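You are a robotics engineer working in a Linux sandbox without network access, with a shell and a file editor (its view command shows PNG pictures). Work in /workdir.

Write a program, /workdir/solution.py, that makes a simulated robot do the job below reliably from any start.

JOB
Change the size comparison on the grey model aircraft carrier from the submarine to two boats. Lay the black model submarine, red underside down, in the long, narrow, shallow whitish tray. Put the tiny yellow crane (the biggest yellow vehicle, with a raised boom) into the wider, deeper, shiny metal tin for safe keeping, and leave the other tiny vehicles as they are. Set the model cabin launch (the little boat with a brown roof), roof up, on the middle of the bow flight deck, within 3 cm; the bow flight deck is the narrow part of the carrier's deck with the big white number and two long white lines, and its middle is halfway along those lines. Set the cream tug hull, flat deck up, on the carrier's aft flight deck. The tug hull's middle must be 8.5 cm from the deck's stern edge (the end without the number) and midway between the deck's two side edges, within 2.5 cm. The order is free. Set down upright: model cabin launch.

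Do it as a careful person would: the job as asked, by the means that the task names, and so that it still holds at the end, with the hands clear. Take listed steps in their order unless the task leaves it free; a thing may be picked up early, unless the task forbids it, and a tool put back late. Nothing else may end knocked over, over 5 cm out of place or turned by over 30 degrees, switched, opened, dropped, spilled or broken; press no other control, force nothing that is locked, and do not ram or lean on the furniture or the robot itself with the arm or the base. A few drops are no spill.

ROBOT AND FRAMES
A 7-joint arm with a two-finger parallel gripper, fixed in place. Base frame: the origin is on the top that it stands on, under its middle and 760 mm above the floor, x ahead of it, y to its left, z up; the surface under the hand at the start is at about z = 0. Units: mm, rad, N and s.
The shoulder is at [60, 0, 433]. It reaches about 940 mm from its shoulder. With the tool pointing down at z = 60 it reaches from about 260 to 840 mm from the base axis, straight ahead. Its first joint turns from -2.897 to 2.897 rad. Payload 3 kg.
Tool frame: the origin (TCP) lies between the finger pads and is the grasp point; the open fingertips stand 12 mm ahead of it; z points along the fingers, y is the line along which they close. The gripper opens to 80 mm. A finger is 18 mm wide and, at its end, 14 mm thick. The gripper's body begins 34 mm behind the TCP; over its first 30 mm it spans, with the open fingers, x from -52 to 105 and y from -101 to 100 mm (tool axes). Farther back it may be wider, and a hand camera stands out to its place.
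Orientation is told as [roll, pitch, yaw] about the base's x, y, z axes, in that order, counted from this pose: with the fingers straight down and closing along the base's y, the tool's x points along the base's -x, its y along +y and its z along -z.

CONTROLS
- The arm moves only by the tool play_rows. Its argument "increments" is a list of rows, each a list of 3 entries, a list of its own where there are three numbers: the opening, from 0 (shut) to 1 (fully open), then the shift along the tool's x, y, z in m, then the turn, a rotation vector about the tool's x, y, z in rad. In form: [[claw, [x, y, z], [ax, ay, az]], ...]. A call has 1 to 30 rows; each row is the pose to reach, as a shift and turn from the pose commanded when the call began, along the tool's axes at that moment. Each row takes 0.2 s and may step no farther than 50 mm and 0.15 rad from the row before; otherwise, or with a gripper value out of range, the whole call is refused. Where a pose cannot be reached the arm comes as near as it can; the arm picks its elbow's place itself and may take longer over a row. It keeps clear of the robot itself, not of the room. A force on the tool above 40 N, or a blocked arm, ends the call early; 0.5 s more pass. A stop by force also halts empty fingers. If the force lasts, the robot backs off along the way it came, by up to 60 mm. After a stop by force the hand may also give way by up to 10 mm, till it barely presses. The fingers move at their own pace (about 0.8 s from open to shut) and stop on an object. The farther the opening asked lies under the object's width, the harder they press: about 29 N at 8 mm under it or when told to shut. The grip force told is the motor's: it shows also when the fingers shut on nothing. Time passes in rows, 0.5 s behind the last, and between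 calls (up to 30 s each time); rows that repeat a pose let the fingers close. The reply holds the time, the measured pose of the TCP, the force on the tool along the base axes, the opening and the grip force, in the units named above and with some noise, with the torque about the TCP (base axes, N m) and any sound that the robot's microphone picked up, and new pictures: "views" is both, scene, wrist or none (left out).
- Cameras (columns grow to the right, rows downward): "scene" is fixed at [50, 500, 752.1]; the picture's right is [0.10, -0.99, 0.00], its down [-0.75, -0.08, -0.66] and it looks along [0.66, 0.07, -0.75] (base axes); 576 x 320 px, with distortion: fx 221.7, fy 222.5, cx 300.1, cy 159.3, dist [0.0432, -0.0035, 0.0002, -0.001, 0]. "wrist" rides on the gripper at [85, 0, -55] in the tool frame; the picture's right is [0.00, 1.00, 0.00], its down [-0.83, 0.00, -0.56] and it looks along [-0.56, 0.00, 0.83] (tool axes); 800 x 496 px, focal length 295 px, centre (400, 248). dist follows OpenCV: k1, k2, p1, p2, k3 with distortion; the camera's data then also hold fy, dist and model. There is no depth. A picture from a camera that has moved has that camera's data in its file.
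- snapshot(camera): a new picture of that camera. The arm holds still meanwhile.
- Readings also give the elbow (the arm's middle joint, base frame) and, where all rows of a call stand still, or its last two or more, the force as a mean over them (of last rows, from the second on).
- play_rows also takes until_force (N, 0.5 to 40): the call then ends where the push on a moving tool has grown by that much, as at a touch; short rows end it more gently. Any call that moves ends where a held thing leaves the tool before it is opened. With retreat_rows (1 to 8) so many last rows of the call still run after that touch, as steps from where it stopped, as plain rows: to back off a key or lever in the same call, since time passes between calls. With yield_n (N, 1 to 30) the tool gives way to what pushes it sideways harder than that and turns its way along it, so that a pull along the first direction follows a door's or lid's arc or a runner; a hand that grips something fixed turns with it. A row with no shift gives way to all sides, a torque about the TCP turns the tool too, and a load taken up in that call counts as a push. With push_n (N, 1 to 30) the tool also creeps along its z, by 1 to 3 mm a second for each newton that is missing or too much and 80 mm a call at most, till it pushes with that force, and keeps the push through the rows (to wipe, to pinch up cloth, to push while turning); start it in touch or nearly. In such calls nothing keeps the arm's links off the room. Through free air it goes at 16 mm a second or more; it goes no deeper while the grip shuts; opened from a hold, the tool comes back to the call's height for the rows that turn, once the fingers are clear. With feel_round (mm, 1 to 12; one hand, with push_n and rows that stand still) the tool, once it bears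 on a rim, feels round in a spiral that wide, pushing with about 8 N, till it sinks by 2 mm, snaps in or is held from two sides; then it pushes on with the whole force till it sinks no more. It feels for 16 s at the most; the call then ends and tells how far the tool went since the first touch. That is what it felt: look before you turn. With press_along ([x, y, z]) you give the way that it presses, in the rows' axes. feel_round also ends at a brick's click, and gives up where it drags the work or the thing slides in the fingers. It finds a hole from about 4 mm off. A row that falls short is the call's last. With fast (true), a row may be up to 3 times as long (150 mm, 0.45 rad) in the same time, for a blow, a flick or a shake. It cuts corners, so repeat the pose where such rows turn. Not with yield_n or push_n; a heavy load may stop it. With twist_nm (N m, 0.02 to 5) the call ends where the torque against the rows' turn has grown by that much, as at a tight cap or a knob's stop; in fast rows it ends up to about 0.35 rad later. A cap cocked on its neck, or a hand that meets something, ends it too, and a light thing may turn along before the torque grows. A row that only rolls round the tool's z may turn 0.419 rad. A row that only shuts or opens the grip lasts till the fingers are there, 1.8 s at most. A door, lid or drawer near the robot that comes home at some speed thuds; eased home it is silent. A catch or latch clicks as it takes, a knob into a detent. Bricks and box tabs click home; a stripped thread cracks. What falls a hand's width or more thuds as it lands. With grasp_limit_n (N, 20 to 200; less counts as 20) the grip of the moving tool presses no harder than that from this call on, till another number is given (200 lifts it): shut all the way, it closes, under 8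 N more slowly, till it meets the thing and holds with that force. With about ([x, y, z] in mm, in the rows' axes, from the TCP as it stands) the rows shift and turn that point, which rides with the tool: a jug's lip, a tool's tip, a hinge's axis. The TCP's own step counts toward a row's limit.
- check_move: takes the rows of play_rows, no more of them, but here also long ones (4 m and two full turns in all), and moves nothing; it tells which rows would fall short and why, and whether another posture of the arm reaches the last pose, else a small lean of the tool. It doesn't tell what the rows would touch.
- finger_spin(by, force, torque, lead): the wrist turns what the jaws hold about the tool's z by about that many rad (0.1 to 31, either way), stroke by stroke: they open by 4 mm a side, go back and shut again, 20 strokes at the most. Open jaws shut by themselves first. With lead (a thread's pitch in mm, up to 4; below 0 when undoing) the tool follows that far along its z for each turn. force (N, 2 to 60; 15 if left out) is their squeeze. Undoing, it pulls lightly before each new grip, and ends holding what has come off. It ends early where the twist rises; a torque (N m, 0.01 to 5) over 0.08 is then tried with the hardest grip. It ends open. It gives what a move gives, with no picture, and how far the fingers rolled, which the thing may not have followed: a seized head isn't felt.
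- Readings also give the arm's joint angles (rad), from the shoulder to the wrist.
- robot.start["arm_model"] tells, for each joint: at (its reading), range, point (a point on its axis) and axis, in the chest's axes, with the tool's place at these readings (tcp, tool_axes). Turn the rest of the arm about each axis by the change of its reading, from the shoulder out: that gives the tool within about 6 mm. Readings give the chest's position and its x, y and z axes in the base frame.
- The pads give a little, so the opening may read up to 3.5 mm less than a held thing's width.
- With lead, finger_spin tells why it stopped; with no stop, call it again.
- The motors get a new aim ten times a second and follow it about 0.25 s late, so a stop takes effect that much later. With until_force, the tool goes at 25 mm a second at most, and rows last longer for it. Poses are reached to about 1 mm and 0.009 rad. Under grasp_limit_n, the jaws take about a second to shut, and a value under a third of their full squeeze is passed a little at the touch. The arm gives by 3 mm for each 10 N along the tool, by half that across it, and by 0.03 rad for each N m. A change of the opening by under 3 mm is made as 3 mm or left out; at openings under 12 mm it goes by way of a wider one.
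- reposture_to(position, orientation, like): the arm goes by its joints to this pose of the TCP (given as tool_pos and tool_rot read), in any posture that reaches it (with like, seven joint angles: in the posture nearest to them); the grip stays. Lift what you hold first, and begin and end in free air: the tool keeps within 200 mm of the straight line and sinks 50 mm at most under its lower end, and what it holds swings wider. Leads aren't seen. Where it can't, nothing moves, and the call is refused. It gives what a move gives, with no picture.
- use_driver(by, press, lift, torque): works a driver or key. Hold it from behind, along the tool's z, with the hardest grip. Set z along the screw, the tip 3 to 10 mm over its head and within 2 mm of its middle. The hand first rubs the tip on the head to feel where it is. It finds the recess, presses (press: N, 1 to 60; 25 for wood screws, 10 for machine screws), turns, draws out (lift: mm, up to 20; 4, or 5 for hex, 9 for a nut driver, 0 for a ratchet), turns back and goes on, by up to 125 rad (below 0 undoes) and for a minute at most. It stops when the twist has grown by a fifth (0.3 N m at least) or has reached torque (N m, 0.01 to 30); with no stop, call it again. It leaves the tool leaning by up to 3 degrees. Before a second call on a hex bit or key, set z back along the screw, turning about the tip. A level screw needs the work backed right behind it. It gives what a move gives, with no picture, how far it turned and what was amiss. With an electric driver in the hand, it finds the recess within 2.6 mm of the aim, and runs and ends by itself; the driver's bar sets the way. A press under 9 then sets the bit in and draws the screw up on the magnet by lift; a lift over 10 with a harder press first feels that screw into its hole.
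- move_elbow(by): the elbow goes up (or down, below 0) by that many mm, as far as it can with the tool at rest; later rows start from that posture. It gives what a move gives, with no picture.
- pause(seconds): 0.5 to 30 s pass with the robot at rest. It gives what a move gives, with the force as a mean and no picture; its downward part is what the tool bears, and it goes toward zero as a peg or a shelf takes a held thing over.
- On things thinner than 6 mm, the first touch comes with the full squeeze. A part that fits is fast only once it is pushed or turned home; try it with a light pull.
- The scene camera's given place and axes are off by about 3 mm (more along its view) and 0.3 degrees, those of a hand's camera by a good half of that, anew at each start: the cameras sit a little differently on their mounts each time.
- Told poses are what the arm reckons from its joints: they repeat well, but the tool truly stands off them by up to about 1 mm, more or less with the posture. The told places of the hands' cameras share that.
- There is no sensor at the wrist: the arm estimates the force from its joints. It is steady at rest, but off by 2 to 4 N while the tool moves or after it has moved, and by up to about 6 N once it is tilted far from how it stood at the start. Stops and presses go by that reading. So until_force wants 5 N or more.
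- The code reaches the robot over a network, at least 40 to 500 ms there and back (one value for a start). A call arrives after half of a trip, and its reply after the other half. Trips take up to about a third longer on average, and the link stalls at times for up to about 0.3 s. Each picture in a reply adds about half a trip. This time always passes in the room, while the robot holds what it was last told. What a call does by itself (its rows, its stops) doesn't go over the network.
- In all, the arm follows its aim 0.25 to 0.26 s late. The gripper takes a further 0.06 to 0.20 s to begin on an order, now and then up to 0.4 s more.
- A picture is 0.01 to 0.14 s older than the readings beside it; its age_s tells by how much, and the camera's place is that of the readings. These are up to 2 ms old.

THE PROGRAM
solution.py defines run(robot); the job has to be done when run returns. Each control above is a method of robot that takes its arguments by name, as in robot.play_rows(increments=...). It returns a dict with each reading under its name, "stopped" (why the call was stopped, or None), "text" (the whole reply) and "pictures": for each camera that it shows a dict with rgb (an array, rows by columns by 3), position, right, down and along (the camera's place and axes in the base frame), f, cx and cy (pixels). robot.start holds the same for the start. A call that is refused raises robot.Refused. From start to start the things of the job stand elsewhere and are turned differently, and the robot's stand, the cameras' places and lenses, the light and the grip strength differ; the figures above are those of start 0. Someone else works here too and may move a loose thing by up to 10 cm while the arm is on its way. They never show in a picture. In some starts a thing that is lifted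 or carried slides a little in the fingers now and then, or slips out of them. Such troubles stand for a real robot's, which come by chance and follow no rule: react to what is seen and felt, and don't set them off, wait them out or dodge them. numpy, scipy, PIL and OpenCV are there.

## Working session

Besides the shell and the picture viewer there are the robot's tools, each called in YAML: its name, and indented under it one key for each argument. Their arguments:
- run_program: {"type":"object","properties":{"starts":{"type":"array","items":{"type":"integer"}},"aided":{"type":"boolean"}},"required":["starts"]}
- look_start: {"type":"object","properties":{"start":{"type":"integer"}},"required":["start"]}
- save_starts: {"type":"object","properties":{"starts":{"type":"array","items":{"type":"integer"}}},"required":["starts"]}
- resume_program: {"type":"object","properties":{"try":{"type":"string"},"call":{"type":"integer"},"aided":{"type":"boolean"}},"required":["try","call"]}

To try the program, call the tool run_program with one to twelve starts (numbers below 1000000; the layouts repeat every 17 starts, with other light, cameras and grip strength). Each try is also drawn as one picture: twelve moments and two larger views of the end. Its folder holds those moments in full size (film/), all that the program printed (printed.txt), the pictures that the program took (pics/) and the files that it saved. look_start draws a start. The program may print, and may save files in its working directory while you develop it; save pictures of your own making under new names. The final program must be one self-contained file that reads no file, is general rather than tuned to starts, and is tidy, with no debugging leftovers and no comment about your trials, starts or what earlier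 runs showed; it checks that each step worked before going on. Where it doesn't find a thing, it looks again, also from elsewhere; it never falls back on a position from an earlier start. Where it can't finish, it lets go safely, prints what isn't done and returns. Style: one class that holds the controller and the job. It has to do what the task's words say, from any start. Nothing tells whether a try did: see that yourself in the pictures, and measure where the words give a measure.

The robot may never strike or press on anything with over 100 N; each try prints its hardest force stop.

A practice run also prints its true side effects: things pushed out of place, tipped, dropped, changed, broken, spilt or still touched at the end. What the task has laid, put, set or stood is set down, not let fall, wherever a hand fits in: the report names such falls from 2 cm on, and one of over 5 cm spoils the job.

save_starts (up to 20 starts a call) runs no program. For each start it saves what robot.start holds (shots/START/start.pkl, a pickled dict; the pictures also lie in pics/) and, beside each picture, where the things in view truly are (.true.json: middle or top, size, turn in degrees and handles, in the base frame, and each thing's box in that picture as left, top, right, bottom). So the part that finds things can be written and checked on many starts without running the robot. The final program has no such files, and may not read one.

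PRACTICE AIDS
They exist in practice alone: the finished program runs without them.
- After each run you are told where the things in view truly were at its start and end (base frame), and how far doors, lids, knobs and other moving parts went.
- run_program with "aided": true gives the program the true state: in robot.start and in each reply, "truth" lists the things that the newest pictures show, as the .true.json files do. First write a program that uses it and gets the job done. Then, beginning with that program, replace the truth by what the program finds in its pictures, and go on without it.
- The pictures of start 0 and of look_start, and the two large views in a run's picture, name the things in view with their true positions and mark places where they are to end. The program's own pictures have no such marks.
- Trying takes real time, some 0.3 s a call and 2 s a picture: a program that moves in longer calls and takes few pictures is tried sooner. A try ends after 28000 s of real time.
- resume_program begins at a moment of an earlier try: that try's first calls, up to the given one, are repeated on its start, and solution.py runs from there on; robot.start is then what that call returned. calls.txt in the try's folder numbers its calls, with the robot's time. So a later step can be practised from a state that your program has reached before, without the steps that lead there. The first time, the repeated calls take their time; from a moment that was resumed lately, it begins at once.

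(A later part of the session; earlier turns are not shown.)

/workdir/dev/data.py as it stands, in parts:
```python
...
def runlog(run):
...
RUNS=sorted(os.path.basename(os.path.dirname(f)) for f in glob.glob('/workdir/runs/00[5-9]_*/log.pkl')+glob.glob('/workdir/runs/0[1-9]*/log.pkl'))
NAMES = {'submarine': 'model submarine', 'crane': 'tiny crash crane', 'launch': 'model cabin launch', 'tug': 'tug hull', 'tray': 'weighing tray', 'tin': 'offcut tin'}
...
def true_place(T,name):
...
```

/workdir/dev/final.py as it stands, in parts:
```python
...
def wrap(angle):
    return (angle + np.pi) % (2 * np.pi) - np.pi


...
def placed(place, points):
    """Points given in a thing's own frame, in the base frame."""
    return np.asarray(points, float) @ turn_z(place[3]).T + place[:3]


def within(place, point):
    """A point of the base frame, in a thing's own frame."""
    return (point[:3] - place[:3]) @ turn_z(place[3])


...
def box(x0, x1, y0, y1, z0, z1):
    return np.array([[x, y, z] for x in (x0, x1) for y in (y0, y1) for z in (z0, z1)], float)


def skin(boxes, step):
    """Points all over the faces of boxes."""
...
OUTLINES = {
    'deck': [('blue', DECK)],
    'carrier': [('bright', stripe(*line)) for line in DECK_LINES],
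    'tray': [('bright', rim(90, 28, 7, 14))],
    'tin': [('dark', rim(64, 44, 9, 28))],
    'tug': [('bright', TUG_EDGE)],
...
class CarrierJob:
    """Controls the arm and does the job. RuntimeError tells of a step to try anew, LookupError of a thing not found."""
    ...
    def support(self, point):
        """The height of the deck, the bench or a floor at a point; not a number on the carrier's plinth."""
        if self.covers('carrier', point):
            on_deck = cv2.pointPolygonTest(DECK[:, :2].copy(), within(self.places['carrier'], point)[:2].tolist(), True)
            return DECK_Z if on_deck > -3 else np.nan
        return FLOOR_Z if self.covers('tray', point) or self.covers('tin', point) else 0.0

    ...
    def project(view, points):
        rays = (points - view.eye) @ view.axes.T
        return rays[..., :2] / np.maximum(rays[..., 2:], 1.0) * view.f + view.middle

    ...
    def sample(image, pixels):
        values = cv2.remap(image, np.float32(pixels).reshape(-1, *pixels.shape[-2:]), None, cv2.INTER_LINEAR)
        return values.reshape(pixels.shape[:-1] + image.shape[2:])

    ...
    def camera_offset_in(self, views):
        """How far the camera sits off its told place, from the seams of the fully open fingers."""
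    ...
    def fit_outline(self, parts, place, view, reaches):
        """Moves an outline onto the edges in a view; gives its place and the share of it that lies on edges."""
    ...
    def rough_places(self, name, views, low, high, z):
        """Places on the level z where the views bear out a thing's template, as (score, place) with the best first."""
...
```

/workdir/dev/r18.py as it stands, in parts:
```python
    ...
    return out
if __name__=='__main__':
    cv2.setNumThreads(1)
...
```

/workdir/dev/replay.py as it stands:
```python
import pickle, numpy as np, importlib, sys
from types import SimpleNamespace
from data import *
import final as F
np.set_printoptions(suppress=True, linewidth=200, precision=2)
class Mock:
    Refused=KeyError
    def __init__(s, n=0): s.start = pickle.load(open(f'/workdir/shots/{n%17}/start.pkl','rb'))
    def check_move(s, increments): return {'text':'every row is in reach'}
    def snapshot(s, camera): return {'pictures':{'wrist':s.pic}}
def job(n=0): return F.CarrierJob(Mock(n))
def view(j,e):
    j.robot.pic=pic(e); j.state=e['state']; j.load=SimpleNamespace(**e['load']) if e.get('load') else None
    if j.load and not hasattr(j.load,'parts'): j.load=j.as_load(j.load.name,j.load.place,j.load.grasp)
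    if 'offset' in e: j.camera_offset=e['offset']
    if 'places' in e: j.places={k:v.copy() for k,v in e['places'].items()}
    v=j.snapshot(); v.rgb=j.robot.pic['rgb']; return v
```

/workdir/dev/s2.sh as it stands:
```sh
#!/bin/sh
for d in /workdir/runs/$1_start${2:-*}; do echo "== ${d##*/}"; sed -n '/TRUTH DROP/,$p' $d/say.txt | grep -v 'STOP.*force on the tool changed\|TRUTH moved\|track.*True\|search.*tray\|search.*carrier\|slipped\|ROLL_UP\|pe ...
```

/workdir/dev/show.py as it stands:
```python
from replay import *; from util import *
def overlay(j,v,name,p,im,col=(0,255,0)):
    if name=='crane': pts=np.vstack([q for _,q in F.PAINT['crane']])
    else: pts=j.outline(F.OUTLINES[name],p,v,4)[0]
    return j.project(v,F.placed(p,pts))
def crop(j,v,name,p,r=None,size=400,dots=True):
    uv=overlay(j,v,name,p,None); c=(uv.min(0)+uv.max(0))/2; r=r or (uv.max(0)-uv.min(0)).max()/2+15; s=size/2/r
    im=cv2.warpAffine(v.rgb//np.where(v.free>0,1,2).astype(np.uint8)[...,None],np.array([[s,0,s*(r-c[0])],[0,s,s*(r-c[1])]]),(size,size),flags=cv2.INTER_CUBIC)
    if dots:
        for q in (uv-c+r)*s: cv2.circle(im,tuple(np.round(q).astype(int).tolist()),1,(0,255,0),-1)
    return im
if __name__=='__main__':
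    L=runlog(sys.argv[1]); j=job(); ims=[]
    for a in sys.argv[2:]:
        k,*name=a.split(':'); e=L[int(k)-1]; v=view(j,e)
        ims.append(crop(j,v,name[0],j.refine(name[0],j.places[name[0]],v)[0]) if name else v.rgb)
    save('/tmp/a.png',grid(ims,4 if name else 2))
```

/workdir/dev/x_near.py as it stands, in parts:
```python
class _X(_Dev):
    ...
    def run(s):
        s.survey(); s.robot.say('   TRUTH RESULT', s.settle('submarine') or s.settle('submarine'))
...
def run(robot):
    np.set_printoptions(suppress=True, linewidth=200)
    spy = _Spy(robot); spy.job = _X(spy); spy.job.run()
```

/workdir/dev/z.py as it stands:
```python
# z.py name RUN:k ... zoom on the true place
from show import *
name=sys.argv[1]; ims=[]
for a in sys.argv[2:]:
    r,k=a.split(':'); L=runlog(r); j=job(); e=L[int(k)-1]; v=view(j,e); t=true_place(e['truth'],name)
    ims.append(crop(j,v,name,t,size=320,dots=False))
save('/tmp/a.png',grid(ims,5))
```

run_program:
  starts: [80,81,82,83,86,88,89,90]
  aided: true

```text
start 80: the program ran to its end; ended at 383 s after 199 calls; force stops 0; side effects: weighing tray was pushed out of place; picture: runs/019_start80/film.png
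truly, at the start (base frame, mm): model submarine middle [619.0, 215.0, 99.0], turned -87.0 degrees; weighing tray top [310.0, 150.0, 1.0], turned -90.0 degrees; tiny crash crane middle [623.0, 388.0, 92.0], turned -90.0 degrees; offcut tin middle [387.0, 528.0, 14.0], turned -8.0 degrees; model cabin launch middle [215.0, 434.0, 16.0], turned -90.0 degrees; bow flight deck top [652.0, 580.0, 82.0], turned -90.0 degrees; tug hull middle [366.0, 684.0, 10.0], turned -85.0 degrees; aft flight deck top [638.0, 215.0, 82.0], turned -90.0 degrees; short thin dark sprue rod middle [498.0, 227.0, 4.0], turned -90.0 degrees; dark T-shaped runner middle [521.0, 205.0, 5.0], turned -90.0 degrees; short dark pinned offcut middle [537.0, 225.0, 4.0], turned -90.0 degrees; short light pinned offcut middle [500.0, 200.0, 4.0], turned -90.0 degrees; sprue corner middle [497.0, 262.0, 2.0], turned -90.0 degrees; long light runner with a long branch middle [497.0, 186.0, 5.0], turned -90.0 degrees; very thin light sprue rod middle [514.0, 193.0, 4.0], turned -90.0 degrees; thick dark runner with an end pin middle [531.0, 188.0, 5.0], turned -90.0 degrees
truly, at the end (base frame, mm): model submarine middle [377.0, 126.0, 21.0], turned -92.0 degrees; weighing tray top [363.0, 136.0, 1.0], turned -92.0 degrees; offcut tin middle [387.0, 528.0, 14.0], turned -8.0 degrees; model cabin launch middle [215.0, 434.0, 16.0], turned -90.0 degrees; bow flight deck top [652.0, 580.0, 82.0], turned -90.0 degrees; tug hull middle [366.0, 684.0, 10.0], turned -85.0 degrees; aft flight deck top [638.0, 215.0, 82.0], turned -90.0 degrees; weighing tray middle [363.0, 136.0, 7.0], turned -92.0 degrees; booklet cover middle [465.0, 130.0, 3.0], turned to -0.0 degrees (shut 0.0, open 180.0); stubby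 thick light offcut middle [488.0, 151.0, 5.0], turned -81.0 degrees; thin dark sprue rod middle [497.0, 164.0, 4.0], turned -85.0 degrees; thin dark sprue rod middle [493.0, 185.0, 4.0], turned -90.0 degrees; long light runner with a long branch middle [499.0, 185.0, 5.0], turned -92.0 degrees; long light runner with a short branch middle [506.0, 179.0, 5.0], turned -91.0 degrees; light runner with three pins middle [525.0, 156.0, 5.0], turned -87.0 degrees; plain light sprue rod middle [532.0, 140.0, 4.0], turned -87.0 degrees
truly, parts that move: dial turns from 0 (shut) to 355 (open) degrees: 0 at the start, 0 to 0 on the way, 0 at the end; booklet cover turns from 0 (shut) to 180 (open) degrees: -0 at the start, -0 to -0 on the way, -0 at the end
submarine: it does not show where it was
submarine: it slipped out of the fingers
submarine: it slipped out of the fingers
submarine: something is in the way of the hand
submarine: it slipped out of the fingers
submarine: it slipped out of the fingers
submarine: the hand has no room to push the submarine
submarine: the hand has no room to push the submarine

start 81: the program ran to its end; ended at 360 s after 178 calls; force stops 0; side effects: none; picture: runs/019_start81/film.png
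truly, at the start (base frame, mm): model submarine middle [555.0, -321.0, 99.0], turned -132.0 degrees; weighing tray top [328.0, -99.0, 1.0], turned 49.0 degrees; tiny crash crane middle [680.0, -201.0, 92.0], turned -135.0 degrees; offcut tin middle [486.0, 96.0, 14.0], turned -31.0 degrees; model cabin launch middle [482.0, -81.0, 16.0], turned -135.0 degrees; bow flight deck top [836.0, -86.0, 82.0], turned -135.0 degrees; tug hull middle [730.0, 159.0, 10.0], turned -130.0 degrees; aft flight deck top [568.0, -334.0, 82.0], turned -135.0 degrees; weighing tray middle [328.0, -99.0, 7.0], turned 49.0 degrees; tiny folded-wing radar plane middle [607.0, -107.0, 12.0], turned -135.0 degrees; tiny narrow delta jet middle [624.0, -78.0, 9.0], turned -135.0 degrees; sprue corner middle [502.0, -201.0, 2.0], turned -135.0 degrees; tiny wide-winged bomber middle [649.0, -125.0, 28.0], turned -135.0 degrees; aircraft sprue middle [658.0, -83.0, 18.0], turned -135.0 degrees; tiny short-winged fighter middle [652.0, -53.0, 8.0], turned -135.0 degrees; dark runner with a middle pin middle [624.0, -135.0, 5.0], turned -135.0 degrees
truly, at the end (base frame, mm): model submarine middle [326.0, -96.0, 21.0], turned -131.0 degrees; weighing tray top [329.0, -100.0, 1.0], turned 49.0 degrees; offcut tin middle [486.0, 96.0, 14.0], turned -31.0 degrees; model cabin launch middle [482.0, -81.0, 16.0], turned -135.0 degrees; bow flight deck top [836.0, -86.0, 82.0], turned -135.0 degrees; tug hull middle [730.0, 159.0, 10.0], turned -130.0 degrees; aft flight deck top [568.0, -334.0, 82.0], turned -135.0 degrees; weighing tray middle [329.0, -100.0, 7.0], turned 49.0 degrees; tiny jet middle [256.0, -13.0, 4.0], turned -135.0 degrees; spare runner middle [255.0, -14.0, 2.0], turned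 -135.0 degrees; sprue corner middle [502.0, -201.0, 2.0], turned -135.0 degrees; short thin dark sprue rod middle [477.0, -227.0, 4.0], turned -135.0 degrees; booklet cover middle [385.0, -271.0, 3.0], turned to -0.0 degrees (shut 0.0, open 180.0); thin dark sprue rod middle [443.0, -252.0, 4.0], turned -135.0 degrees; instruction booklet middle [385.0, -271.0, 1.0], turned -136.0 degrees; long light runner with a long branch middle [448.0, -255.0, 5.0], turned -135.0 degrees
truly, parts that move: kitchen scale tare button slides from 0 (shut) to 2 (open) mm: -0 at the start, -0 to -0 on the way, -0 at the end; booklet cover turns from 0 (shut) to 180 (open) degrees: -0 at the start, -0 to -0 on the way, -0 at the end
submarine: it slipped out of the fingers
submarine: it slipped out of the fingers
submarine: it slipped out of the fingers

start 82: the program ran to its end; ended at 191 s after 118 calls; force stops 0; side effects: none; picture: runs/019_start82/film.png
truly, at the start (base frame, mm): model submarine middle [619.0, 215.0, 99.0], turned -87.0 degrees; weighing tray top [301.0, 212.0, 1.0], turned 61.0 degrees; tiny crash crane middle [623.0, 388.0, 92.0], turned -90.0 degrees; offcut tin middle [248.0, 403.0, 14.0], turned 11.0 degrees; model cabin launch middle [441.0, 495.0, 16.0], turned -90.0 degrees; bow flight deck top [652.0, 580.0, 82.0], turned -90.0 degrees; tug hull middle [447.0, 625.0, 10.0], turned -85.0 degrees; aft flight deck top [638.0, 215.0, 82.0], turned -90.0 degrees; frigate hull middle [180.0, 640.0, 9.0], turned -93.0 degrees; destroyer hull middle [250.0, 650.0, 9.0], turned -78.0 degrees; tiny jet middle [190.0, 222.0, 4.0], turned -90.0 degrees; spare runner middle [190.0, 220.0, 2.0], turned -90.0 degrees
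truly, at the end (base frame, mm): model submarine middle [294.0, 188.0, 16.0], turned -131.0 degrees; weighing tray top [301.0, 212.0, 1.0], turned 61.0 degrees; tiny crash crane middle [623.0, 388.0, 92.0], turned -90.0 degrees; offcut tin middle [248.0, 403.0, 14.0], turned 11.0 degrees; model cabin launch middle [441.0, 495.0, 16.0], turned -90.0 degrees; bow flight deck top [652.0, 580.0, 82.0], turned -90.0 degrees; tug hull middle [447.0, 625.0, 10.0], turned -85.0 degrees; aft flight deck top [638.0, 215.0, 82.0], turned -90.0 degrees; weighing tray middle [301.0, 212.0, 7.0], turned 61.0 degrees; tiny jet middle [190.0, 222.0, 4.0], turned -90.0 degrees; spare runner middle [190.0, 220.0, 2.0], turned -90.0 degrees; short thin dark sprue rod middle [498.0, 227.0, 4.0], turned -90.0 degrees; sprue corner middle [497.0, 262.0, 2.0], turned -90.0 degrees; booklet cover middle [464.0, 130.0, 3.0], turned to -0.0 degrees (shut 0.0, open 180.0); long light runner with a long branch middle [497.0, 186.0, 5.0], turned -90.0 degrees; instruction booklet middle [464.0, 130.0, 1.0], turned -91.0 degrees
truly, parts that move: dial turns from 0 (shut) to 355 (open) degrees: 0 at the start, 0 to 0 on the way, 0 at the end; booklet cover turns from 0 (shut) to 180 (open) degrees: -0 at the start, -0 to -0 on the way, -0 at the end
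submarine: it slipped out of the fingers
submarine: it slipped out of the fingers
submarine: the hand finds no room to take it and set it down
submarine: the hand finds no room to take it and set it down
submarine: the hand finds no room to take it and set it down
submarine: the hand finds no room to take it and set it down
submarine: the hand finds no room to take it and set it down
submarine: the hand finds no room to take it and set it down
submarine: the hand finds no room to take it and set it down
submarine: the hand finds no room to take it and set it down
submarine: the hand finds no room to take it and set it down
submarine: the hand finds no room to take it and set it down
submarine: the hand finds no room to take it and set it down
submarine: the hand finds no room to take it and set it down
submarine: the hand finds no room to take it and set it down
submarine: the hand finds no room to take it and set it down

start 83: the program ran to its end; ended at 309 s after 131 calls; force stops 0; side effects: none; picture: runs/019_start83/film.png
truly, at the start (base frame, mm): model submarine middle [619.0, 215.0, 99.0], turned -87.0 degrees; weighing tray top [272.0, 226.0, 1.0], turned 94.0 degrees; tiny crash crane middle [623.0, 388.0, 92.0], turned -90.0 degrees; offcut tin middle [306.0, 446.0, 14.0], turned 174.0 degrees; model cabin launch middle [215.0, 326.0, 16.0], turned -90.0 degrees; bow flight deck top [652.0, 580.0, 82.0], turned -90.0 degrees; tug hull middle [377.0, 697.0, 10.0], turned -85.0 degrees; aft flight deck top [638.0, 215.0, 82.0], turned -90.0 degrees; tiny narrow delta jet middle [497.0, 436.0, 9.0], turned -90.0 degrees; tiny folded-wing radar plane middle [505.0, 403.0, 12.0], turned -90.0 degrees; weighing tray middle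 [272.0, 226.0, 7.0], turned 94.0 degrees; tiny short-winged fighter middle [498.0, 474.0, 8.0], turned -90.0 degrees; aircraft sprue middle [524.0, 456.0, 18.0], turned -90.0 degrees; tiny wide delta jet middle [500.0, 510.0, 8.0], turned -90.0 degrees; destroyer hull middle [250.0, 650.0, 9.0], turned -78.0 degrees; dark runner with a side branch middle [512.0, 455.0, 2.0], turned -90.0 degrees
truly, at the end (base frame, mm): model submarine middle [247.0, 231.0, 21.0], turned -81.0 degrees; weighing tray top [262.0, 226.0, 1.0], turned 99.0 degrees; offcut tin middle [306.0, 446.0, 14.0], turned 174.0 degrees; model cabin launch middle [214.0, 326.0, 16.0], turned -92.0 degrees; bow flight deck top [652.0, 580.0, 82.0], turned -90.0 degrees; tug hull middle [377.0, 697.0, 10.0], turned -85.0 degrees; aft flight deck top [638.0, 215.0, 82.0], turned -90.0 degrees; tiny jet middle [190.0, 222.0, 4.0], turned -90.0 degrees; spare runner middle [190.0, 220.0, 2.0], turned -90.0 degrees; weighing tray middle [262.0, 226.0, 7.0], turned 99.0 degrees; cork sanding block middle [190.0, 50.0, 12.0], turned -82.0 degrees; booklet cover middle [464.0, 130.0, 3.0], turned to -0.0 degrees (shut 0.0, open 180.0); instruction booklet middle [464.0, 130.0, 1.0], turned -91.0 degrees; sprue corner middle [497.0, 262.0, 2.0], turned -90.0 degrees; long light runner with a long branch middle [497.0, 186.0, 5.0], turned -90.0 degrees; tiny tow tractor middle [497.0, 334.0, 3.0], turned -90.0 degrees
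truly, parts that move: dial turns from 0 (shut) to 355 (open) degrees: 0 at the start, 0 to 0 on the way, 0 at the end; booklet cover turns from 0 (shut) to 180 (open) degrees: -0 at the start, -0 to -0 on the way, -0 at the end
submarine: it slipped out of the fingers
submarine: it slipped out of the fingers
submarine: the arm did not get there

start 86: the program ran to its end; ended at 73 s after 34 calls; force stops 0; side effects: none; picture: runs/019_start86/film.png
truly, at the start (base frame, mm): model submarine middle [619.0, 165.0, 99.0], turned -87.0 degrees; weighing tray top [320.0, 162.0, 1.0], turned 87.0 degrees; tiny crash crane middle [623.0, 338.0, 92.0], turned -90.0 degrees; offcut tin middle [389.0, 455.0, 14.0], turned -88.0 degrees; model cabin launch middle [238.0, 159.0, 16.0], turned -90.0 degrees; bow flight deck top [652.0, 530.0, 82.0], turned -90.0 degrees; tug hull middle [355.0, 587.0, 10.0], turned -85.0 degrees; aft flight deck top [638.0, 165.0, 82.0], turned -90.0 degrees; destroyer hull middle [250.0, 600.0, 9.0], turned -78.0 degrees; frigate hull middle [180.0, 590.0, 9.0], turned -93.0 degrees; tiny narrow delta jet middle [497.0, 386.0, 9.0], turned -90.0 degrees; tiny short-winged fighter middle [498.0, 424.0, 8.0], turned -90.0 degrees; tiny wide delta jet middle [500.0, 460.0, 8.0], turned -90.0 degrees; tiny folded-wing radar plane middle [505.0, 353.0, 12.0], turned -90.0 degrees; tiny jet middle [190.0, 172.0, 4.0], turned -90.0 degrees; spare runner middle [190.0, 170.0, 2.0], turned -90.0 degrees
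truly, at the end (base frame, mm): model submarine middle [329.0, 149.0, 21.0], turned -100.0 degrees; weighing tray top [319.0, 161.0, 1.0], turned 87.0 degrees; offcut tin middle [389.0, 455.0, 14.0], turned -88.0 degrees; model cabin launch middle [238.0, 159.0, 16.0], turned -90.0 degrees; bow flight deck top [652.0, 530.0, 82.0], turned -90.0 degrees; aft flight deck top [638.0, 165.0, 82.0], turned -90.0 degrees; weighing tray middle [319.0, 161.0, 7.0], turned 87.0 degrees; tiny jet middle [190.0, 172.0, 4.0], turned -90.0 degrees; spare runner middle [190.0, 170.0, 2.0], turned -90.0 degrees; sprue corner middle [497.0, 212.0, 2.0], turned -90.0 degrees; short thin dark sprue rod middle [498.0, 177.0, 4.0], turned -90.0 degrees; thin dark sprue rod middle [492.0, 135.0, 4.0], turned -90.0 degrees; short light pinned offcut middle [500.0, 150.0, 4.0], turned -90.0 degrees; long light runner with a long branch middle [497.0, 136.0, 5.0], turned -90.0 degrees; booklet cover middle [464.0, 80.0, 3.0], turned to -0.0 degrees (shut 0.0, open 180.0); stubby thick light offcut middle [490.0, 112.0, 5.0], turned -90.0 degrees
truly, parts that move: dial turns from 0 (shut) to 355 (open) degrees: 0 at the start, 0 to 0 on the way, 0 at the end; booklet cover turns from 0 (shut) to 180 (open) degrees: -0 at the start, -0 to -0 on the way, -0 at the end
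submarine: it slipped out of the fingers

start 88: the program ran to its end; ended at 427 s after 205 calls; force stops 0; side effects: none; picture: runs/019_start88/film.png
truly, at the start (base frame, mm): model submarine middle [619.0, 265.0, 99.0], turned -87.0 degrees; weighing tray top [347.0, 310.0, 1.0], turned 95.0 degrees; tiny crash crane middle [623.0, 438.0, 92.0], turned -90.0 degrees; offcut tin middle [303.0, 516.0, 14.0], turned -87.0 degrees; model cabin launch middle [206.0, 429.0, 16.0], turned -90.0 degrees; bow flight deck top [652.0, 630.0, 82.0], turned -90.0 degrees; tug hull middle [434.0, 683.0, 10.0], turned -85.0 degrees; aft flight deck top [638.0, 265.0, 82.0], turned -90.0 degrees; light runner with three pins middle [518.0, 205.0, 5.0], turned -90.0 degrees; long light runner with a short branch middle [508.0, 230.0, 5.0], turned -90.0 degrees; thick dark runner with an end pin middle [531.0, 238.0, 5.0], turned -90.0 degrees; stubby thick light offcut middle [490.0, 212.0, 5.0], turned -90.0 degrees; long light runner with a long branch middle [497.0, 236.0, 5.0], turned -90.0 degrees; thin dark sprue rod middle [497.0, 214.0, 4.0], turned -87.0 degrees; plain light sprue rod middle [529.0, 190.0, 4.0], turned -90.0 degrees; dark T-shaped runner middle [521.0, 255.0, 5.0], turned -90.0 degrees
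truly, at the end (base frame, mm): model submarine middle [350.0, 311.0, 21.0], turned 80.0 degrees; weighing tray top [347.0, 310.0, 1.0], turned 92.0 degrees; offcut tin middle [303.0, 516.0, 14.0], turned -87.0 degrees; model cabin launch middle [206.0, 429.0, 16.0], turned -90.0 degrees; bow flight deck top [652.0, 630.0, 82.0], turned -90.0 degrees; tug hull middle [434.0, 683.0, 10.0], turned -85.0 degrees; weighing tray middle [347.0, 310.0, 7.0], turned 92.0 degrees; sprue corner middle [497.0, 312.0, 2.0], turned -90.0 degrees; short thin dark sprue rod middle [498.0, 277.0, 4.0], turned -90.0 degrees; short light pinned offcut middle [500.0, 250.0, 4.0], turned -90.0 degrees; thin dark sprue rod middle [492.0, 235.0, 4.0], turned -90.0 degrees; long light runner with a long branch middle [497.0, 236.0, 5.0], turned -90.0 degrees; sprue stub middle [501.0, 374.0, 2.0], turned -90.0 degrees; tiny tow tractor middle [497.0, 384.0, 3.0], turned -90.0 degrees; stubby thick light offcut middle [490.0, 212.0, 5.0], turned -90.0 degrees; sprue stub middle [514.0, 377.0, 2.0], turned -90.0 degrees
truly, parts that move: dial turns from 0 (shut) to 355 (open) degrees: 0 at the start, 0 to 0 on the way, 0 at the end; booklet cover turns from 0 (shut) to 180 (open) degrees: -0 at the start, -0 to -0 on the way, -0 at the end
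submarine: it slipped out of the fingers
submarine: it slipped out of the fingers
submarine: it does not show where it was
submarine: it slipped out of the fingers

start 89: the program ran to its end; ended at 91 s after 41 calls; force stops 0; side effects: none; picture: runs/019_start89/film.png
truly, at the start (base frame, mm): model submarine middle [619.0, 215.0, 99.0], turned -87.0 degrees; weighing tray top [301.0, 200.0, 1.0], turned -125.0 degrees; tiny crash crane middle [623.0, 388.0, 92.0], turned -90.0 degrees; offcut tin middle [223.0, 393.0, 14.0], turned 97.0 degrees; model cabin launch middle [389.0, 447.0, 16.0], turned -90.0 degrees; bow flight deck top [652.0, 580.0, 82.0], turned -90.0 degrees; tug hull middle [369.0, 591.0, 10.0], turned -85.0 degrees; aft flight deck top [638.0, 215.0, 82.0], turned -90.0 degrees; thick dark runner with an end pin middle [531.0, 188.0, 5.0], turned -90.0 degrees; long light runner with a short branch middle [508.0, 180.0, 5.0], turned -90.0 degrees; light runner with three pins middle [518.0, 155.0, 5.0], turned -90.0 degrees; dark T-shaped runner middle [521.0, 205.0, 5.0], turned -90.0 degrees; long light runner with a long branch middle [497.0, 186.0, 5.0], turned -90.0 degrees; thin dark sprue rod middle [497.0, 164.0, 4.0], turned -87.0 degrees; stubby thick light offcut middle [490.0, 162.0, 5.0], turned -90.0 degrees; plain light sprue rod middle [529.0, 140.0, 4.0], turned -90.0 degrees
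truly, at the end (base frame, mm): model submarine middle [316.0, 204.0, 21.0], turned -121.0 degrees; weighing tray top [301.0, 200.0, 1.0], turned -124.0 degrees; offcut tin middle [223.0, 393.0, 14.0], turned 97.0 degrees; model cabin launch middle [389.0, 447.0, 16.0], turned -90.0 degrees; bow flight deck top [652.0, 580.0, 82.0], turned -90.0 degrees; tug hull middle [369.0, 591.0, 10.0], turned -85.0 degrees; aft flight deck top [638.0, 215.0, 82.0], turned -90.0 degrees; weighing tray middle [301.0, 200.0, 7.0], turned -124.0 degrees; booklet cover middle [464.0, 130.0, 3.0], turned to -0.0 degrees (shut 0.0, open 180.0); instruction booklet middle [464.0, 130.0, 1.0], turned -91.0 degrees; long light runner with a long branch middle [497.0, 186.0, 5.0], turned -90.0 degrees; sprue corner middle [497.0, 262.0, 2.0], turned -90.0 degrees; tiny jet middle [190.0, 222.0, 4.0], turned -90.0 degrees; spare runner middle [190.0, 220.0, 2.0], turned -90.0 degrees; sprue stub middle [501.0, 324.0, 2.0], turned -90.0 degrees; cork sanding block middle [190.0, 50.0, 12.0], turned -82.0 degrees
truly, parts that move: dial turns from 0 (shut) to 355 (open) degrees: 0 at the start, 0 to 0 on the way, 0 at the end; booklet cover turns from 0 (shut) to 180 (open) degrees: -0 at the start, -0 to -0 on the way, -0 at the end
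submarine: it slipped out of the fingers

start 90: the program ran to its end; ended at 571 s after 251 calls; force stops 0; side effects: none; picture: runs/019_start90/film.png
truly, at the start (base frame, mm): model submarine middle [590.0, -286.0, 99.0], turned -132.0 degrees; weighing tray top [310.0, -75.0, 1.0], turned 54.0 degrees; tiny crash crane middle [716.0, -166.0, 92.0], turned -135.0 degrees; offcut tin middle [537.0, 152.0, 14.0], turned -45.0 degrees; model cabin launch middle [363.0, -128.0, 16.0], turned -135.0 degrees; bow flight deck top [871.0, -51.0, 82.0], turned -135.0 degrees; tug hull middle [748.0, 218.0, 10.0], turned -130.0 degrees; aft flight deck top [603.0, -299.0, 82.0], turned -135.0 degrees; sprue corner middle [537.0, -166.0, 2.0], turned -135.0 degrees; short light pinned offcut middle [496.0, -212.0, 4.0], turned -135.0 degrees; long light runner with a long branch middle [483.0, -219.0, 5.0], turned -135.0 degrees; thin dark sprue rod middle [479.0, -217.0, 4.0], turned -135.0 degrees; dark T-shaped runner middle [513.0, -223.0, 5.0], turned -135.0 degrees; long light runner with a short branch middle [486.0, -232.0, 5.0], turned -135.0 degrees; stubby thick light offcut middle [461.0, -231.0, 5.0], turned -135.0 degrees; thin dark sprue rod middle [467.0, -235.0, 4.0], turned -132.0 degrees
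truly, at the end (base frame, mm): model submarine middle [357.0, -115.0, 17.0], turned -103.0 degrees; weighing tray top [309.0, -75.0, 1.0], turned 54.0 degrees; offcut tin middle [537.0, 152.0, 14.0], turned -45.0 degrees; model cabin launch middle [380.0, -138.0, 16.0], turned -100.0 degrees; bow flight deck top [871.0, -51.0, 82.0], turned -135.0 degrees; tug hull middle [748.0, 218.0, 10.0], turned -130.0 degrees; weighing tray middle [309.0, -75.0, 7.0], turned 54.0 degrees; tiny jet middle [291.0, 23.0, 4.0], turned -135.0 degrees; spare runner middle [290.0, 21.0, 2.0], turned -135.0 degrees; cork sanding block middle [170.0, -99.0, 12.0], turned -127.0 degrees; booklet cover middle [420.0, -236.0, 3.0], turned to -0.0 degrees (shut 0.0, open 180.0); instruction booklet middle [420.0, -236.0, 1.0], turned -136.0 degrees; thin dark sprue rod middle [479.0, -217.0, 4.0], turned -135.0 degrees; stubby thick light offcut middle [461.0, -231.0, 5.0], turned -135.0 degrees; long light runner with a long branch middle [483.0, -219.0, 5.0], turned -135.0 degrees; short thin dark sprue rod middle [512.0, -192.0, 4.0], turned -135.0 degrees
truly, parts that move: booklet cover turns from 0 (shut) to 180 (open) degrees: -0 at the start, -0 to -0 on the way, -0 at the end; dial turns from 0 (shut) to 355 (open) degrees: 0 at the start, 0 to 0 on the way, 0 at the end; kitchen scale tare button slides from 0 (shut) to 2 (open) mm: -0 at the start, -0 to -0 on the way, -0 at the end
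submarine: it slipped out of the fingers
submarine: something is in the way of the hand
submarine: something is in the way of the hand
submarine: the hand has no room to push the tray
submarine: something is in the way of the hand
submarine: something is in the way of the hand
submarine: the hand finds no room to take it and set it down
submarine: something is in the way of the hand
submarine: something is in the way of the hand
submarine: the hand finds no room to take it and set it down
submarine: something is in the way of the hand
submarine: something is in the way of the hand
submarine: the hand finds no room to take it and set it down
submarine: something is in the way of the hand
submarine: something is in the way of the hand
submarine: the hand finds no room to take it and set it down
```

```bash
cd /workdir/dev; ./s2.sh 019
```

```text
== 019_start80
DROP [-28. 12. 0.] -3|#38:0.57|#39:0.58|roll 44|now [-38. -1. 22.] -20 t 40|perch 9.6|plan tray 6 4.5 34
DROP [ -7. -26. 0.] 21|#45:0.61|roll -54|now [-19. -0. 18.] 12 t 52|#47:0.64|roll -54|now [-12. -0. 18.] 12 t 52|PUSH submarine 29|#48:0.52|roll -54|now [ -8. -17. 18.] -3 t 51|PUSH submarine 20|#50:0.40|roll 70|now [ -8. -23. 18.] -7 t 51|PUSH submarine 14|LET_GO RuntimeError('the hand has no room to push the submarine') None|#52:0.44|roll -54|now [-10. -11. 18.] 0 t 51|PUSH submarine 20|#53:0.67|roll -118|now [-12. -24. 12.] 9 t 110|PUSH submarine 8|LET_GO RuntimeError('the hand has no room to push the submarine') None|#55:0.71|roll -118|now [-8. -1. 12.] -4 t 110|PUSH submarine 7|#56:0.71|roll -118|now [-9. 7. 12.] -4 t 110|STROKE 31|#57:0.65|roll -51|now [-9. -5. 19.] -3 t 45|PUSH submarine 22|#58:0.54|roll -12|now [ -9. -18. 21.] 0 t 14|RESULT False|
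== 019_start81
DROP [29. 25. 0.] -17|#12:0.60|roll 126|now [19. 1. 15.] -17 t 126|perch 9.6|plan bench 6 4.5 34|#17:0.68|roll 110|now [219. 168. 8.] -4 t 110|STROKE 39|#19:0.67|roll -48|now [222. 209. 15.] -5 t 50|plan tray 6 4.5 34
DROP [-13. 28. 0.] 17|#25:0.49|#26:0.77|roll -9|now [-18. 43. 17.] 2 t 13|PUSH tray 24|#29:0.76|roll -9|now [-18. 66. 17.] 2 t 13|plan tray 6 4.5 34
DROP [ 9. -29. 0.] 9|#35:0.56|#36:0.29|#37:0.55|#38:0.41|roll 32|now [ 8. -46. 17.] -3 t 21|PUSH tray 24|#41:0.62|roll 32|now [ 8. -69. 17.] -3 t 21|plan tray 6 4.5 34|#47:0.64|roll 32|now [ 2. -3. 21.] 0 t 20|#48:0.65|roll 28|now [ 2. -2. 21.] 0 t 20|PUSH submarine 16|#49:0.77|roll -3|now [ 2. 5. 21.] 0 t 6|RESULT True|
== 019_start82
DROP [ 0. -26. 0.] 2|#12:0.57|roll 0|now [ 1. -27. 31.] 2 t 5|perch 14.0|plan tray 6 4.5 34
DROP [-22. 13. 0.] -9|#18:0.66|roll 86|now [-24. -5. 16.] -12 t 86|perch 4.0|LET_GO RuntimeError('the hand finds no room to take it and set it down') None|#20:0.68|roll 86|now [-23. -4. 16.] -12 t 86|perch 4.0|LET_GO RuntimeError('the hand finds no room to take it and set it down') None|#22:0.67|roll 86|now [-23. -4. 16.] -12 t 86|perch 4.0|LET_GO RuntimeError('the hand finds no room to take it and set it down') None|#24:0.68|roll 86|now [-23. -4. 16.] -12 t 86|perch 4.0|LET_GO RuntimeError('the hand finds no room to take it and set it down') None|#26:0.67|roll 86|now [-23. -4. 16.] -12 t 86|perch 4.0|LET_GO RuntimeError('the hand finds no room to take it and set it down') None|#28:0.68|roll 86|now [-23. -4. 16.] -12 t 86|perch 4.0|LET_GO RuntimeError('the hand finds no room to take it and set it down') None|#30:0.67|roll 86|now [-23. -4. 16.] -12 t 86|#32:0.68|roll 86|now [-24. -4. 16.] -12 t 86|perch 4.0|LET_GO RuntimeError('the hand finds no room to take it and set it down')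 None|#34:0.67|roll 86|now [-23. -4. 16.] -12 t 86|perch 4.0|LET_GO RuntimeError('the hand finds no room to take it and set it down') None|#36:0.67|roll 86|now [-23. -4. 16.] -12 t 86|perch 4.0|LET_GO RuntimeError('the hand finds no room to take it and set it down') None|#38:0.68|roll 86|now [-23. -4. 16.] -12 t 86|perch 4.0|LET_GO RuntimeError('the hand finds no room to take it and set it down') None|#40:0.66|roll 86|now [-24. -4. 16.] -12 t 86|perch 4.0|LET_GO RuntimeError('the hand finds no room to take it and set it down') None|#42:0.68|roll 86|now [-23. -4. 16.] -12 t 86|perch 4.0|LET_GO RuntimeError('the hand finds no room to take it and set it down') None|
== 019_start83
DROP [-24. 15. 0.] 20|#12:0.48|#13:0.48|roll -126|now [-40. 30. 19.] 16 t 119|perch 14.0|plan bench -16 4.5 34|#18:0.69|roll -114|now [ 107. -133. 8.] -49 t 110|STROKE 41|#20:0.56|roll 25|now [ 83. -154. 17.] -48 t 19|plan tray 6 4.5 34
DROP [27. 20. 0.] -9|#26:0.67|roll 74|now [ 8. 4. 17.] 4 t 71|PUSH submarine 10|UNWIND [229.45 258.79 120.71 0. 0.6 2.43] clock: 228.2;tool_pos: [326.4, 386.0, 116.2];tool_rot: [-0.005, 0.41|now [ 9. -6. 12.] 5 t 110|LET_GO RuntimeError('the arm did not get there') None|#27:0.74|roll 114|now [ 9. -6. 12.] 5 t 110|STROKE 32|#28:0.64|roll 51|now [ 8. 6. 19.] 3 t 50|PUSH submarine 23|#29:0.52|roll 35|now [ 6. 21. 20.] 6 t 28|#31:0.57|roll 35|now [ 6. 11. 20.] 1 t 28|PUSH submarine 15|#32:0.62|roll 6|now [ 6. 15. 21.] 0 t 8|RESULT True|
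== 019_start86
DROP [-10. 13. 0.] 13|#12:0.72|roll 6|now [-12. -9. 21.] -7 t 8|RESULT True|
== 019_start88
DROP [-18. -14. 0.] 18|#12:0.65|roll 70|now [-25. -19. 18.] -5 t 70|perch 9.0|plan bench 6 4.5 34|#17:0.63|roll 48|now [-286. -24. 15.] 40 t 47|plan tray 6 4.5 34
DROP [ 13. -12. 0.] -21|#23:0.70|#24:0.61|roll 118|now [-24. -64. 11.] -33 t 112|perch 7.8|plan bench 18 4.5 34|#29:0.64|roll 110|now [-286. -37. 8.] 88 t 110|STROKE 39|#31:0.17|#32:0.15|#33:0.00|#33:0.36|#34:0.00|#39:0.19|#40:0.53|roll -12|now [-255. -39. 17.] 87 t 19|plan tray 6 4.5 34|track#44 submarine False 0.27 d 0.1 err [ 1.6 -2.7 3. ] 0° tilt 19|LET_GO RuntimeError('it does not show where it was') None|#45:0.20|#46:0.18|#47:0.00|#47:0.19|#48:0.20|#53:0.21|#54:0.56|roll -12|now [-255. -38. 17.] 87 t 19|plan tray 6 4.5 34
DROP [-0. 18. 0.] -23|#60:0.60|roll 51|now [ 3. 6. 19.] -15 t 50|PUSH submarine 27|#61:0.75|roll 6|now [ 1. -5. 21.] -12 t 9|RESULT True|
== 019_start89
DROP [ 5. 22. 0.] 20|#12:0.61|roll -28|now [13. -5. 21.] 5 t 20|PUSH submarine 16|#13:0.70|roll -6|now [ 14. -10. 21.] 4 t 8|RESULT True|
== 019_start90
DROP [ -2. -28. 0.] 13|#12:0.61|#13:0.24|#14:0.05|#15:0.00|#15:0.66|#16:0.00|#21:0.64|#22:0.54|roll 35|now [ -3. -63. 17.] 23 t 22|plan tray -36 4.5 34|LET_GO RuntimeError('something is in the way of the hand') None|#26:0.52|roll 32|now [ -3. -62. 17.] 23 t 22|plan bench -36 7.5 34|LET_GO RuntimeError('something is in the way of the hand') None|#30:0.55|roll 35|now [ -4. -64. 17.] 23 t 22|PUSH tray 24|LET_GO RuntimeError('the hand has no room to push the tray') None|#32:0.54|roll 32|now [ -3. -63. 17.] 23 t 22|plan tray -36 4.5 34|LET_GO RuntimeError('something is in the way of the hand') None|#36:0.54|roll 35|now [ -3. -63. 17.] 23 t 22|plan bench -36 7.5 34|LET_GO RuntimeError('something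 is in the way of the hand') None|#40:0.22|#41:0.55|roll 35|now [ -4. -64. 17.] 23 t 22|LET_GO RuntimeError('the hand finds no room to take it and set it down') None|#43:0.55|roll 35|now [ -3. -64. 17.] 23 t 22|plan tray -36 4.5 34|LET_GO RuntimeError('something is in the way of the hand') None|#47:0.55|roll 35|now [ -3. -64. 17.] 23 t 22|#49:0.53|roll 35|now [ -4. -64. 17.] 23 t 22|plan bench -36 7.5 34|LET_GO RuntimeError('something is in the way of the hand') None|#53:0.22|#54:0.56|roll 35|now [ -4. -65. 17.] 23 t 22|LET_GO RuntimeError('the hand finds no room to take it and set it down') None|#56:0.21|#57:0.49|roll 35|now [ -3. -64. 17.] 23 t 22|plan tray -36 4.5 34|LET_GO RuntimeError('something is in the way of the hand') None|#61:0.20|#62:0.23|#63:0.00|#63:0.64|#64:0.22|#65:0.20|#66:0.17|#71:0.66|
```

```bash
cd /workdir/dev; grep -A2 -B3 UNWIND ../runs/019_start83/say.txt | cut -c1-600; grep 'search#\(31\|32\|39\|40\|45\) sub' ../runs/019_start88/say.txt | cut -c1-150;  grep 'search#\(13\|40\|53\|61\) sub' ../runs/019_start90/say.txt | cut -c1-150; grep 'search#\(35\|36\|38\) sub' ../runs/019_start81/say.txt | cut -c1-150; python z.py submarine 019_start88:31 019_start88:32 019_start88:40 019_start88:45 019_start90:13 019_start90:40 019_start90:41 019_start81:36 019_start81:38 019_start82:18
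```

```text
 207.6 ROLL_UPRIGHT
 207.6 PUSH submarine 10
 220.9    TRUTH moved model submarine [267.0, 235.0, 17.0] -82.0 -> [277.0, 236.0, 12.0] -81.0 110
 228.2 UNWIND [229.45 258.79 120.71   0.     0.6    2.43] clock: 228.2;tool_pos: [326.4, 386.0, 116.2];tool_rot: [-0.005, 0.412, 2.691];ft_force: [-0.4, 0.9, -0.6];moment: [-0.18, -0.13, -0.02];gripper_width: 79.8;grip_force: 0.0;joint angles: [1.724, 0.965, -0.716, 1.817, -2.843, -0.571, 1.442];elbow: [67.9, 299.9, 562.0];out of reach, approached as far as the arm can: row 12 (row 12: joint 5, 6 at its end (1 is at the shoulder); short by 2.0 mm and 0.052 rad);joints allow a turn about the tool's z of: [0.698, -5.061];chest position: [-0.0, -0.1, 432.
 229.5    TRUTH now [ 9. -6. 12.] 5 z [-7.0, 30.0] tilt 110
 229.5 LET_GO RuntimeError('the arm did not get there') None
 222.4 search#31 submarine 1 0.17 [388.96  64.99   0.     0.1 ] err [-3.2  7.9  3. ] 6° tilt 19 rival ['0.04', '0.01'] cpu 2.5
 227.6 search#32 submarine 1 0.15 [ 538.06 -124.89    0.      1.79] err [ 149.2 -179.3    3. ] 103° tilt 19 rival ['0.15', '0.00'] cpu 2.6
 272.4 search#39 submarine 5 0.19 [390.47  64.28   0.     0.1 ] err [-1.7  7.3  3. ] 6° tilt 19 rival ['0.02', '0.01'] cpu 9.7
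 285.8 search#40 submarine 1 0.53 [390.74  54.15   0.    -0.02] err [-1.2 -2.9  3. ] 0° tilt 19 rival ['0.04', '0.00'] cpu 2.2
 311.5 search#45 submarine 1 0.20 [391.96  65.66   0.     0.14] err [-0.2  8.7  3. ] 9° tilt 19 rival ['0.06', '0.00'] cpu 2.0
  78.9 search#13 submarine 1 0.24 [ 356.76 -116.28    0.      1.26] err [-1.3 -0.   4. ] -4° tilt 22 rival ['0.00', '0.00'] cpu 1.8
 248.0 search#40 submarine 1 0.22 [ 359.48 -116.59    0.      1.27] err [-1.  -2.8  4. ] -4° tilt 22 rival ['0.00', '0.00'] cpu 2.1
 311.0 search#53 submarine 1 0.22 [ 357.25 -116.85    0.      1.24] err [-1.7 -0.7  4. ] -5° tilt 22 rival ['0.04', '0.00'] cpu 1.9
 347.4 search#61 submarine 1 0.20 [ 366.19 -116.52    0.      1.16] err [ 0.6 -9.3  4. ] -10° tilt 22 rival ['0.04', '0.00'] cpu 1.9
 260.9 search#35 submarine 1 0.56 [ 383.97 -139.56    0.      0.8 ] err [-1.1  1.8  4. ] 0° tilt 21 rival ['0.00', '0.00'] cpu 2.3
 265.0 search#36 submarine 1 0.29 [ 379.06 -135.81    0.      0.9 ] err [-1.8  7.9  4. ] 5° tilt 21 rival ['0.00', '0.00'] cpu 2.2
 274.0 search#38 submarine 1 0.41 [ 383.4  -139.13    0.      0.8 ] err [-1.2  2.5  4. ] 0° tilt 21 rival ['0.08', '0.00'] cpu 2.1
```

View /tmp/a.png

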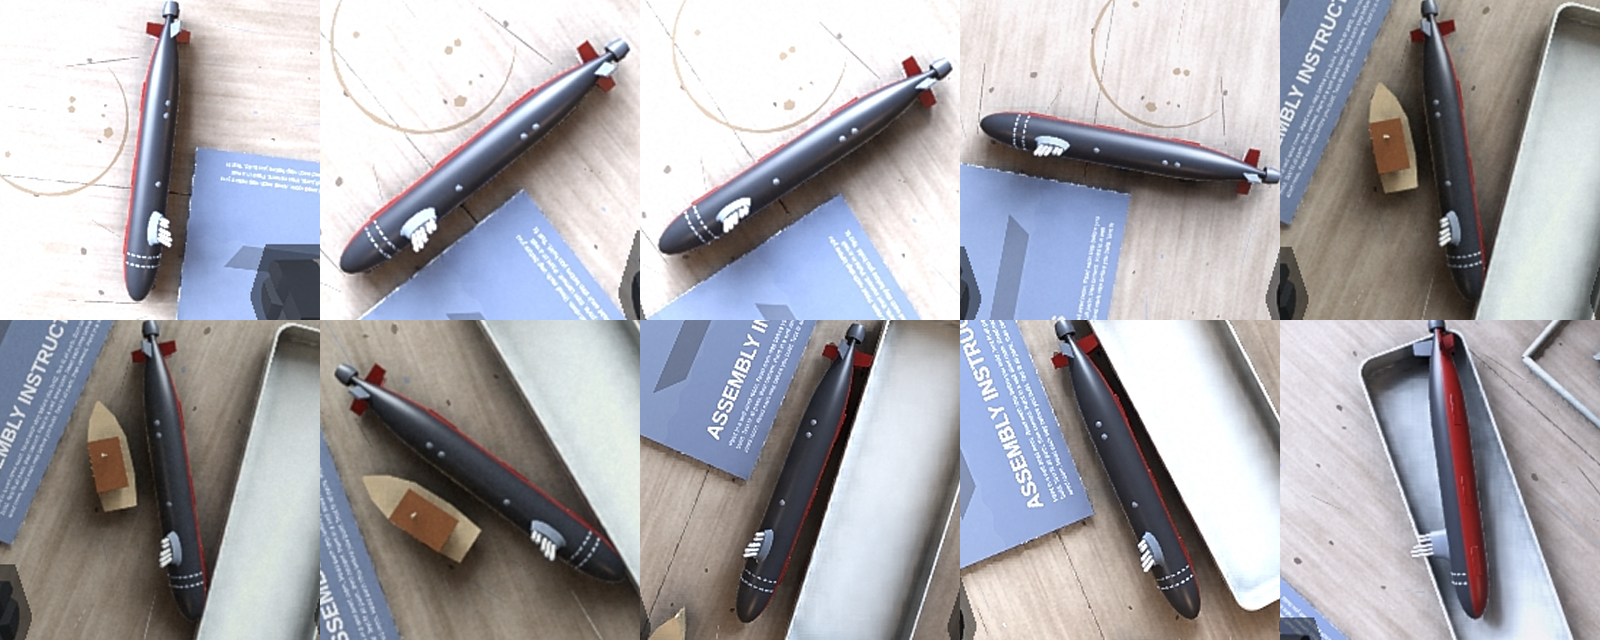

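```bash
cd /workdir/dev; cat > r20.py <<'E'
from replay import *
from multiprocessing import Pool
name='submarine'
orig=F.CarrierJob.template
def mk(w,y,half=5):
    def template(s,name):
        body, planes = F.skin([(-40, 70, -half, half, 9, 9)], 4), F.box(-61, -58, -7, 7, 9, 9); fl=F.skin([(-35,60,y,y,9,9),(-35,60,-y,-y,9,9)],4)
        return np.vstack([body,planes,fl]), np.repeat([0.6/len(body),0.4j/len(planes),-w/len(fl)],[len(body),len(planes),len(fl)]),0
    return template
V={'now':orig,'.2/12':mk(.2,12),'.35/12':mk(.35,12),'.35/13':mk(.35,13,6),'.5/12':mk(.5,12,6)}
def one(run):
    L=runlog(run); j=job(); off=j.camera_offset_in([view(j,dict(e,offset=np.zeros(3))) for e in L[:4]]); out=[]; cnt={}
    for i,e in enumerate(L):
        if e['tag'] not in('locate:submarine',) and i!=4 or 'file' not in e or e['load']: continue
        try: t=true_place(e['truth'],name); tilt=e['truth'][NAMES[name]].get('tilt',0)
        except KeyError: continue
        v=view(j,dict(e,offset=off)); vis=j.sample(v.free,j.project(v,F.placed(t,np.linspace((-70,0,0),(70,0,0),9)))).mean()
        mid=np.r_[v.eye+v.axes[2]*(t[2]-v.eye[2])/v.axes[2,2],0]
        if vis<0.85 or (np.linalg.norm(mid[:2]-t[:2])>110 and i!=4): continue
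        key=(*np.round(t[:2]/10),tilt//10,i==4); cnt[key]=cnt.get(key,0)+1
        if cnt[key]>(5 if tilt>15 else 1): continue
        t[2]=np.nan_to_num(j.support(t)) if i!=4 else 82
        p,sc=max([j.fit_outline(F.OUTLINES[name],np.r_[F.placed(t,[0,s,0]),t[3]],v,(6,4,3,2,2)) for s in (-8,-4,0,4,8)],key=lambda f:f[1])
        if sc<0.45: continue
        r={}
        for k,f in V.items():
            F.CarrierJob.template=f; P=j.rough_places(name,[v],t[:2]-200,t[:2]+200,82. if t[2]>50 else 0.)
            E=[(np.abs(F.within(p,F.placed(q,[60,0,0]))[1]).max(),np.abs(F.within(p,F.placed(q,[-60,0,0]))[1]),abs(F.within(p,q)[0]),abs(F.wrap(p[3]-q[3]))>1,a) for a,q in P[:3]]
            E=[(max(e[:2]),n,*e[2:]) for n,e in enumerate(E) if e[2]<25 and max(e[:2])<30]
            r[k]=min(E) if E else (99,9,0,0,0)
        out.append((run[1:3]+'_'+run[9:]+':%d'%(i+1),tilt,r))
    return out
if __name__=='__main__':
    cv2.setNumThreads(1)
    with Pool(2) as p: R=sum(p.map(one,[r for r in RUNS if r[:3]>='011' and r[:3]!='015'],1),[])
    for k in V:
        A=np.array([r[2][k] for r in R],float); print(k,len(A),'err>4',(A[:,0]>4).sum(),'>7',(A[:,0]>7).sum(),'missed',[(r[0],r[1]) for r in R if r[2][k][0]==99],'rank>0',(A[:,1]>0).sum(),'along>10',(A[:,2]>10).sum(),'flip',A[:,3].sum(),'min score',np.sort(A[A[:,0]<99,4])[:3])
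E
time OMP_NUM_THREADS=1 python r20.py
```

```text
now 338 err>4 201 >7 134 missed [] rank>0 78 along>10 79 flip 67.0 min score [0.51 0.52 0.54]
.2/12 338 err>4 189 >7 142 missed [] rank>0 87 along>10 81 flip 80.0 min score [0.5  0.51 0.52]
.35/12 338 err>4 189 >7 143 missed [('13_35:31', 66), ('13_35:95', 65), ('13_50:12', 59)] rank>0 92 along>10 79 flip 85.0 min score [0.47 0.5  0.51]
.35/13 338 err>4 131 >7 94 missed [('13_35:95', 65)] rank>0 81 along>10 76 flip 60.0 min score [0.48 0.49 0.5 ]
.5/12 338 err>4 177 >7 135 missed [('13_35:31', 66), ('13_35:95', 65), ('13_50:12', 59)] rank>0 86 along>10 70 flip 79.0 min score [0.46 0.47 0.48]
real	6m40.518s
user	13m4.921s
sys	0m4.339s
```

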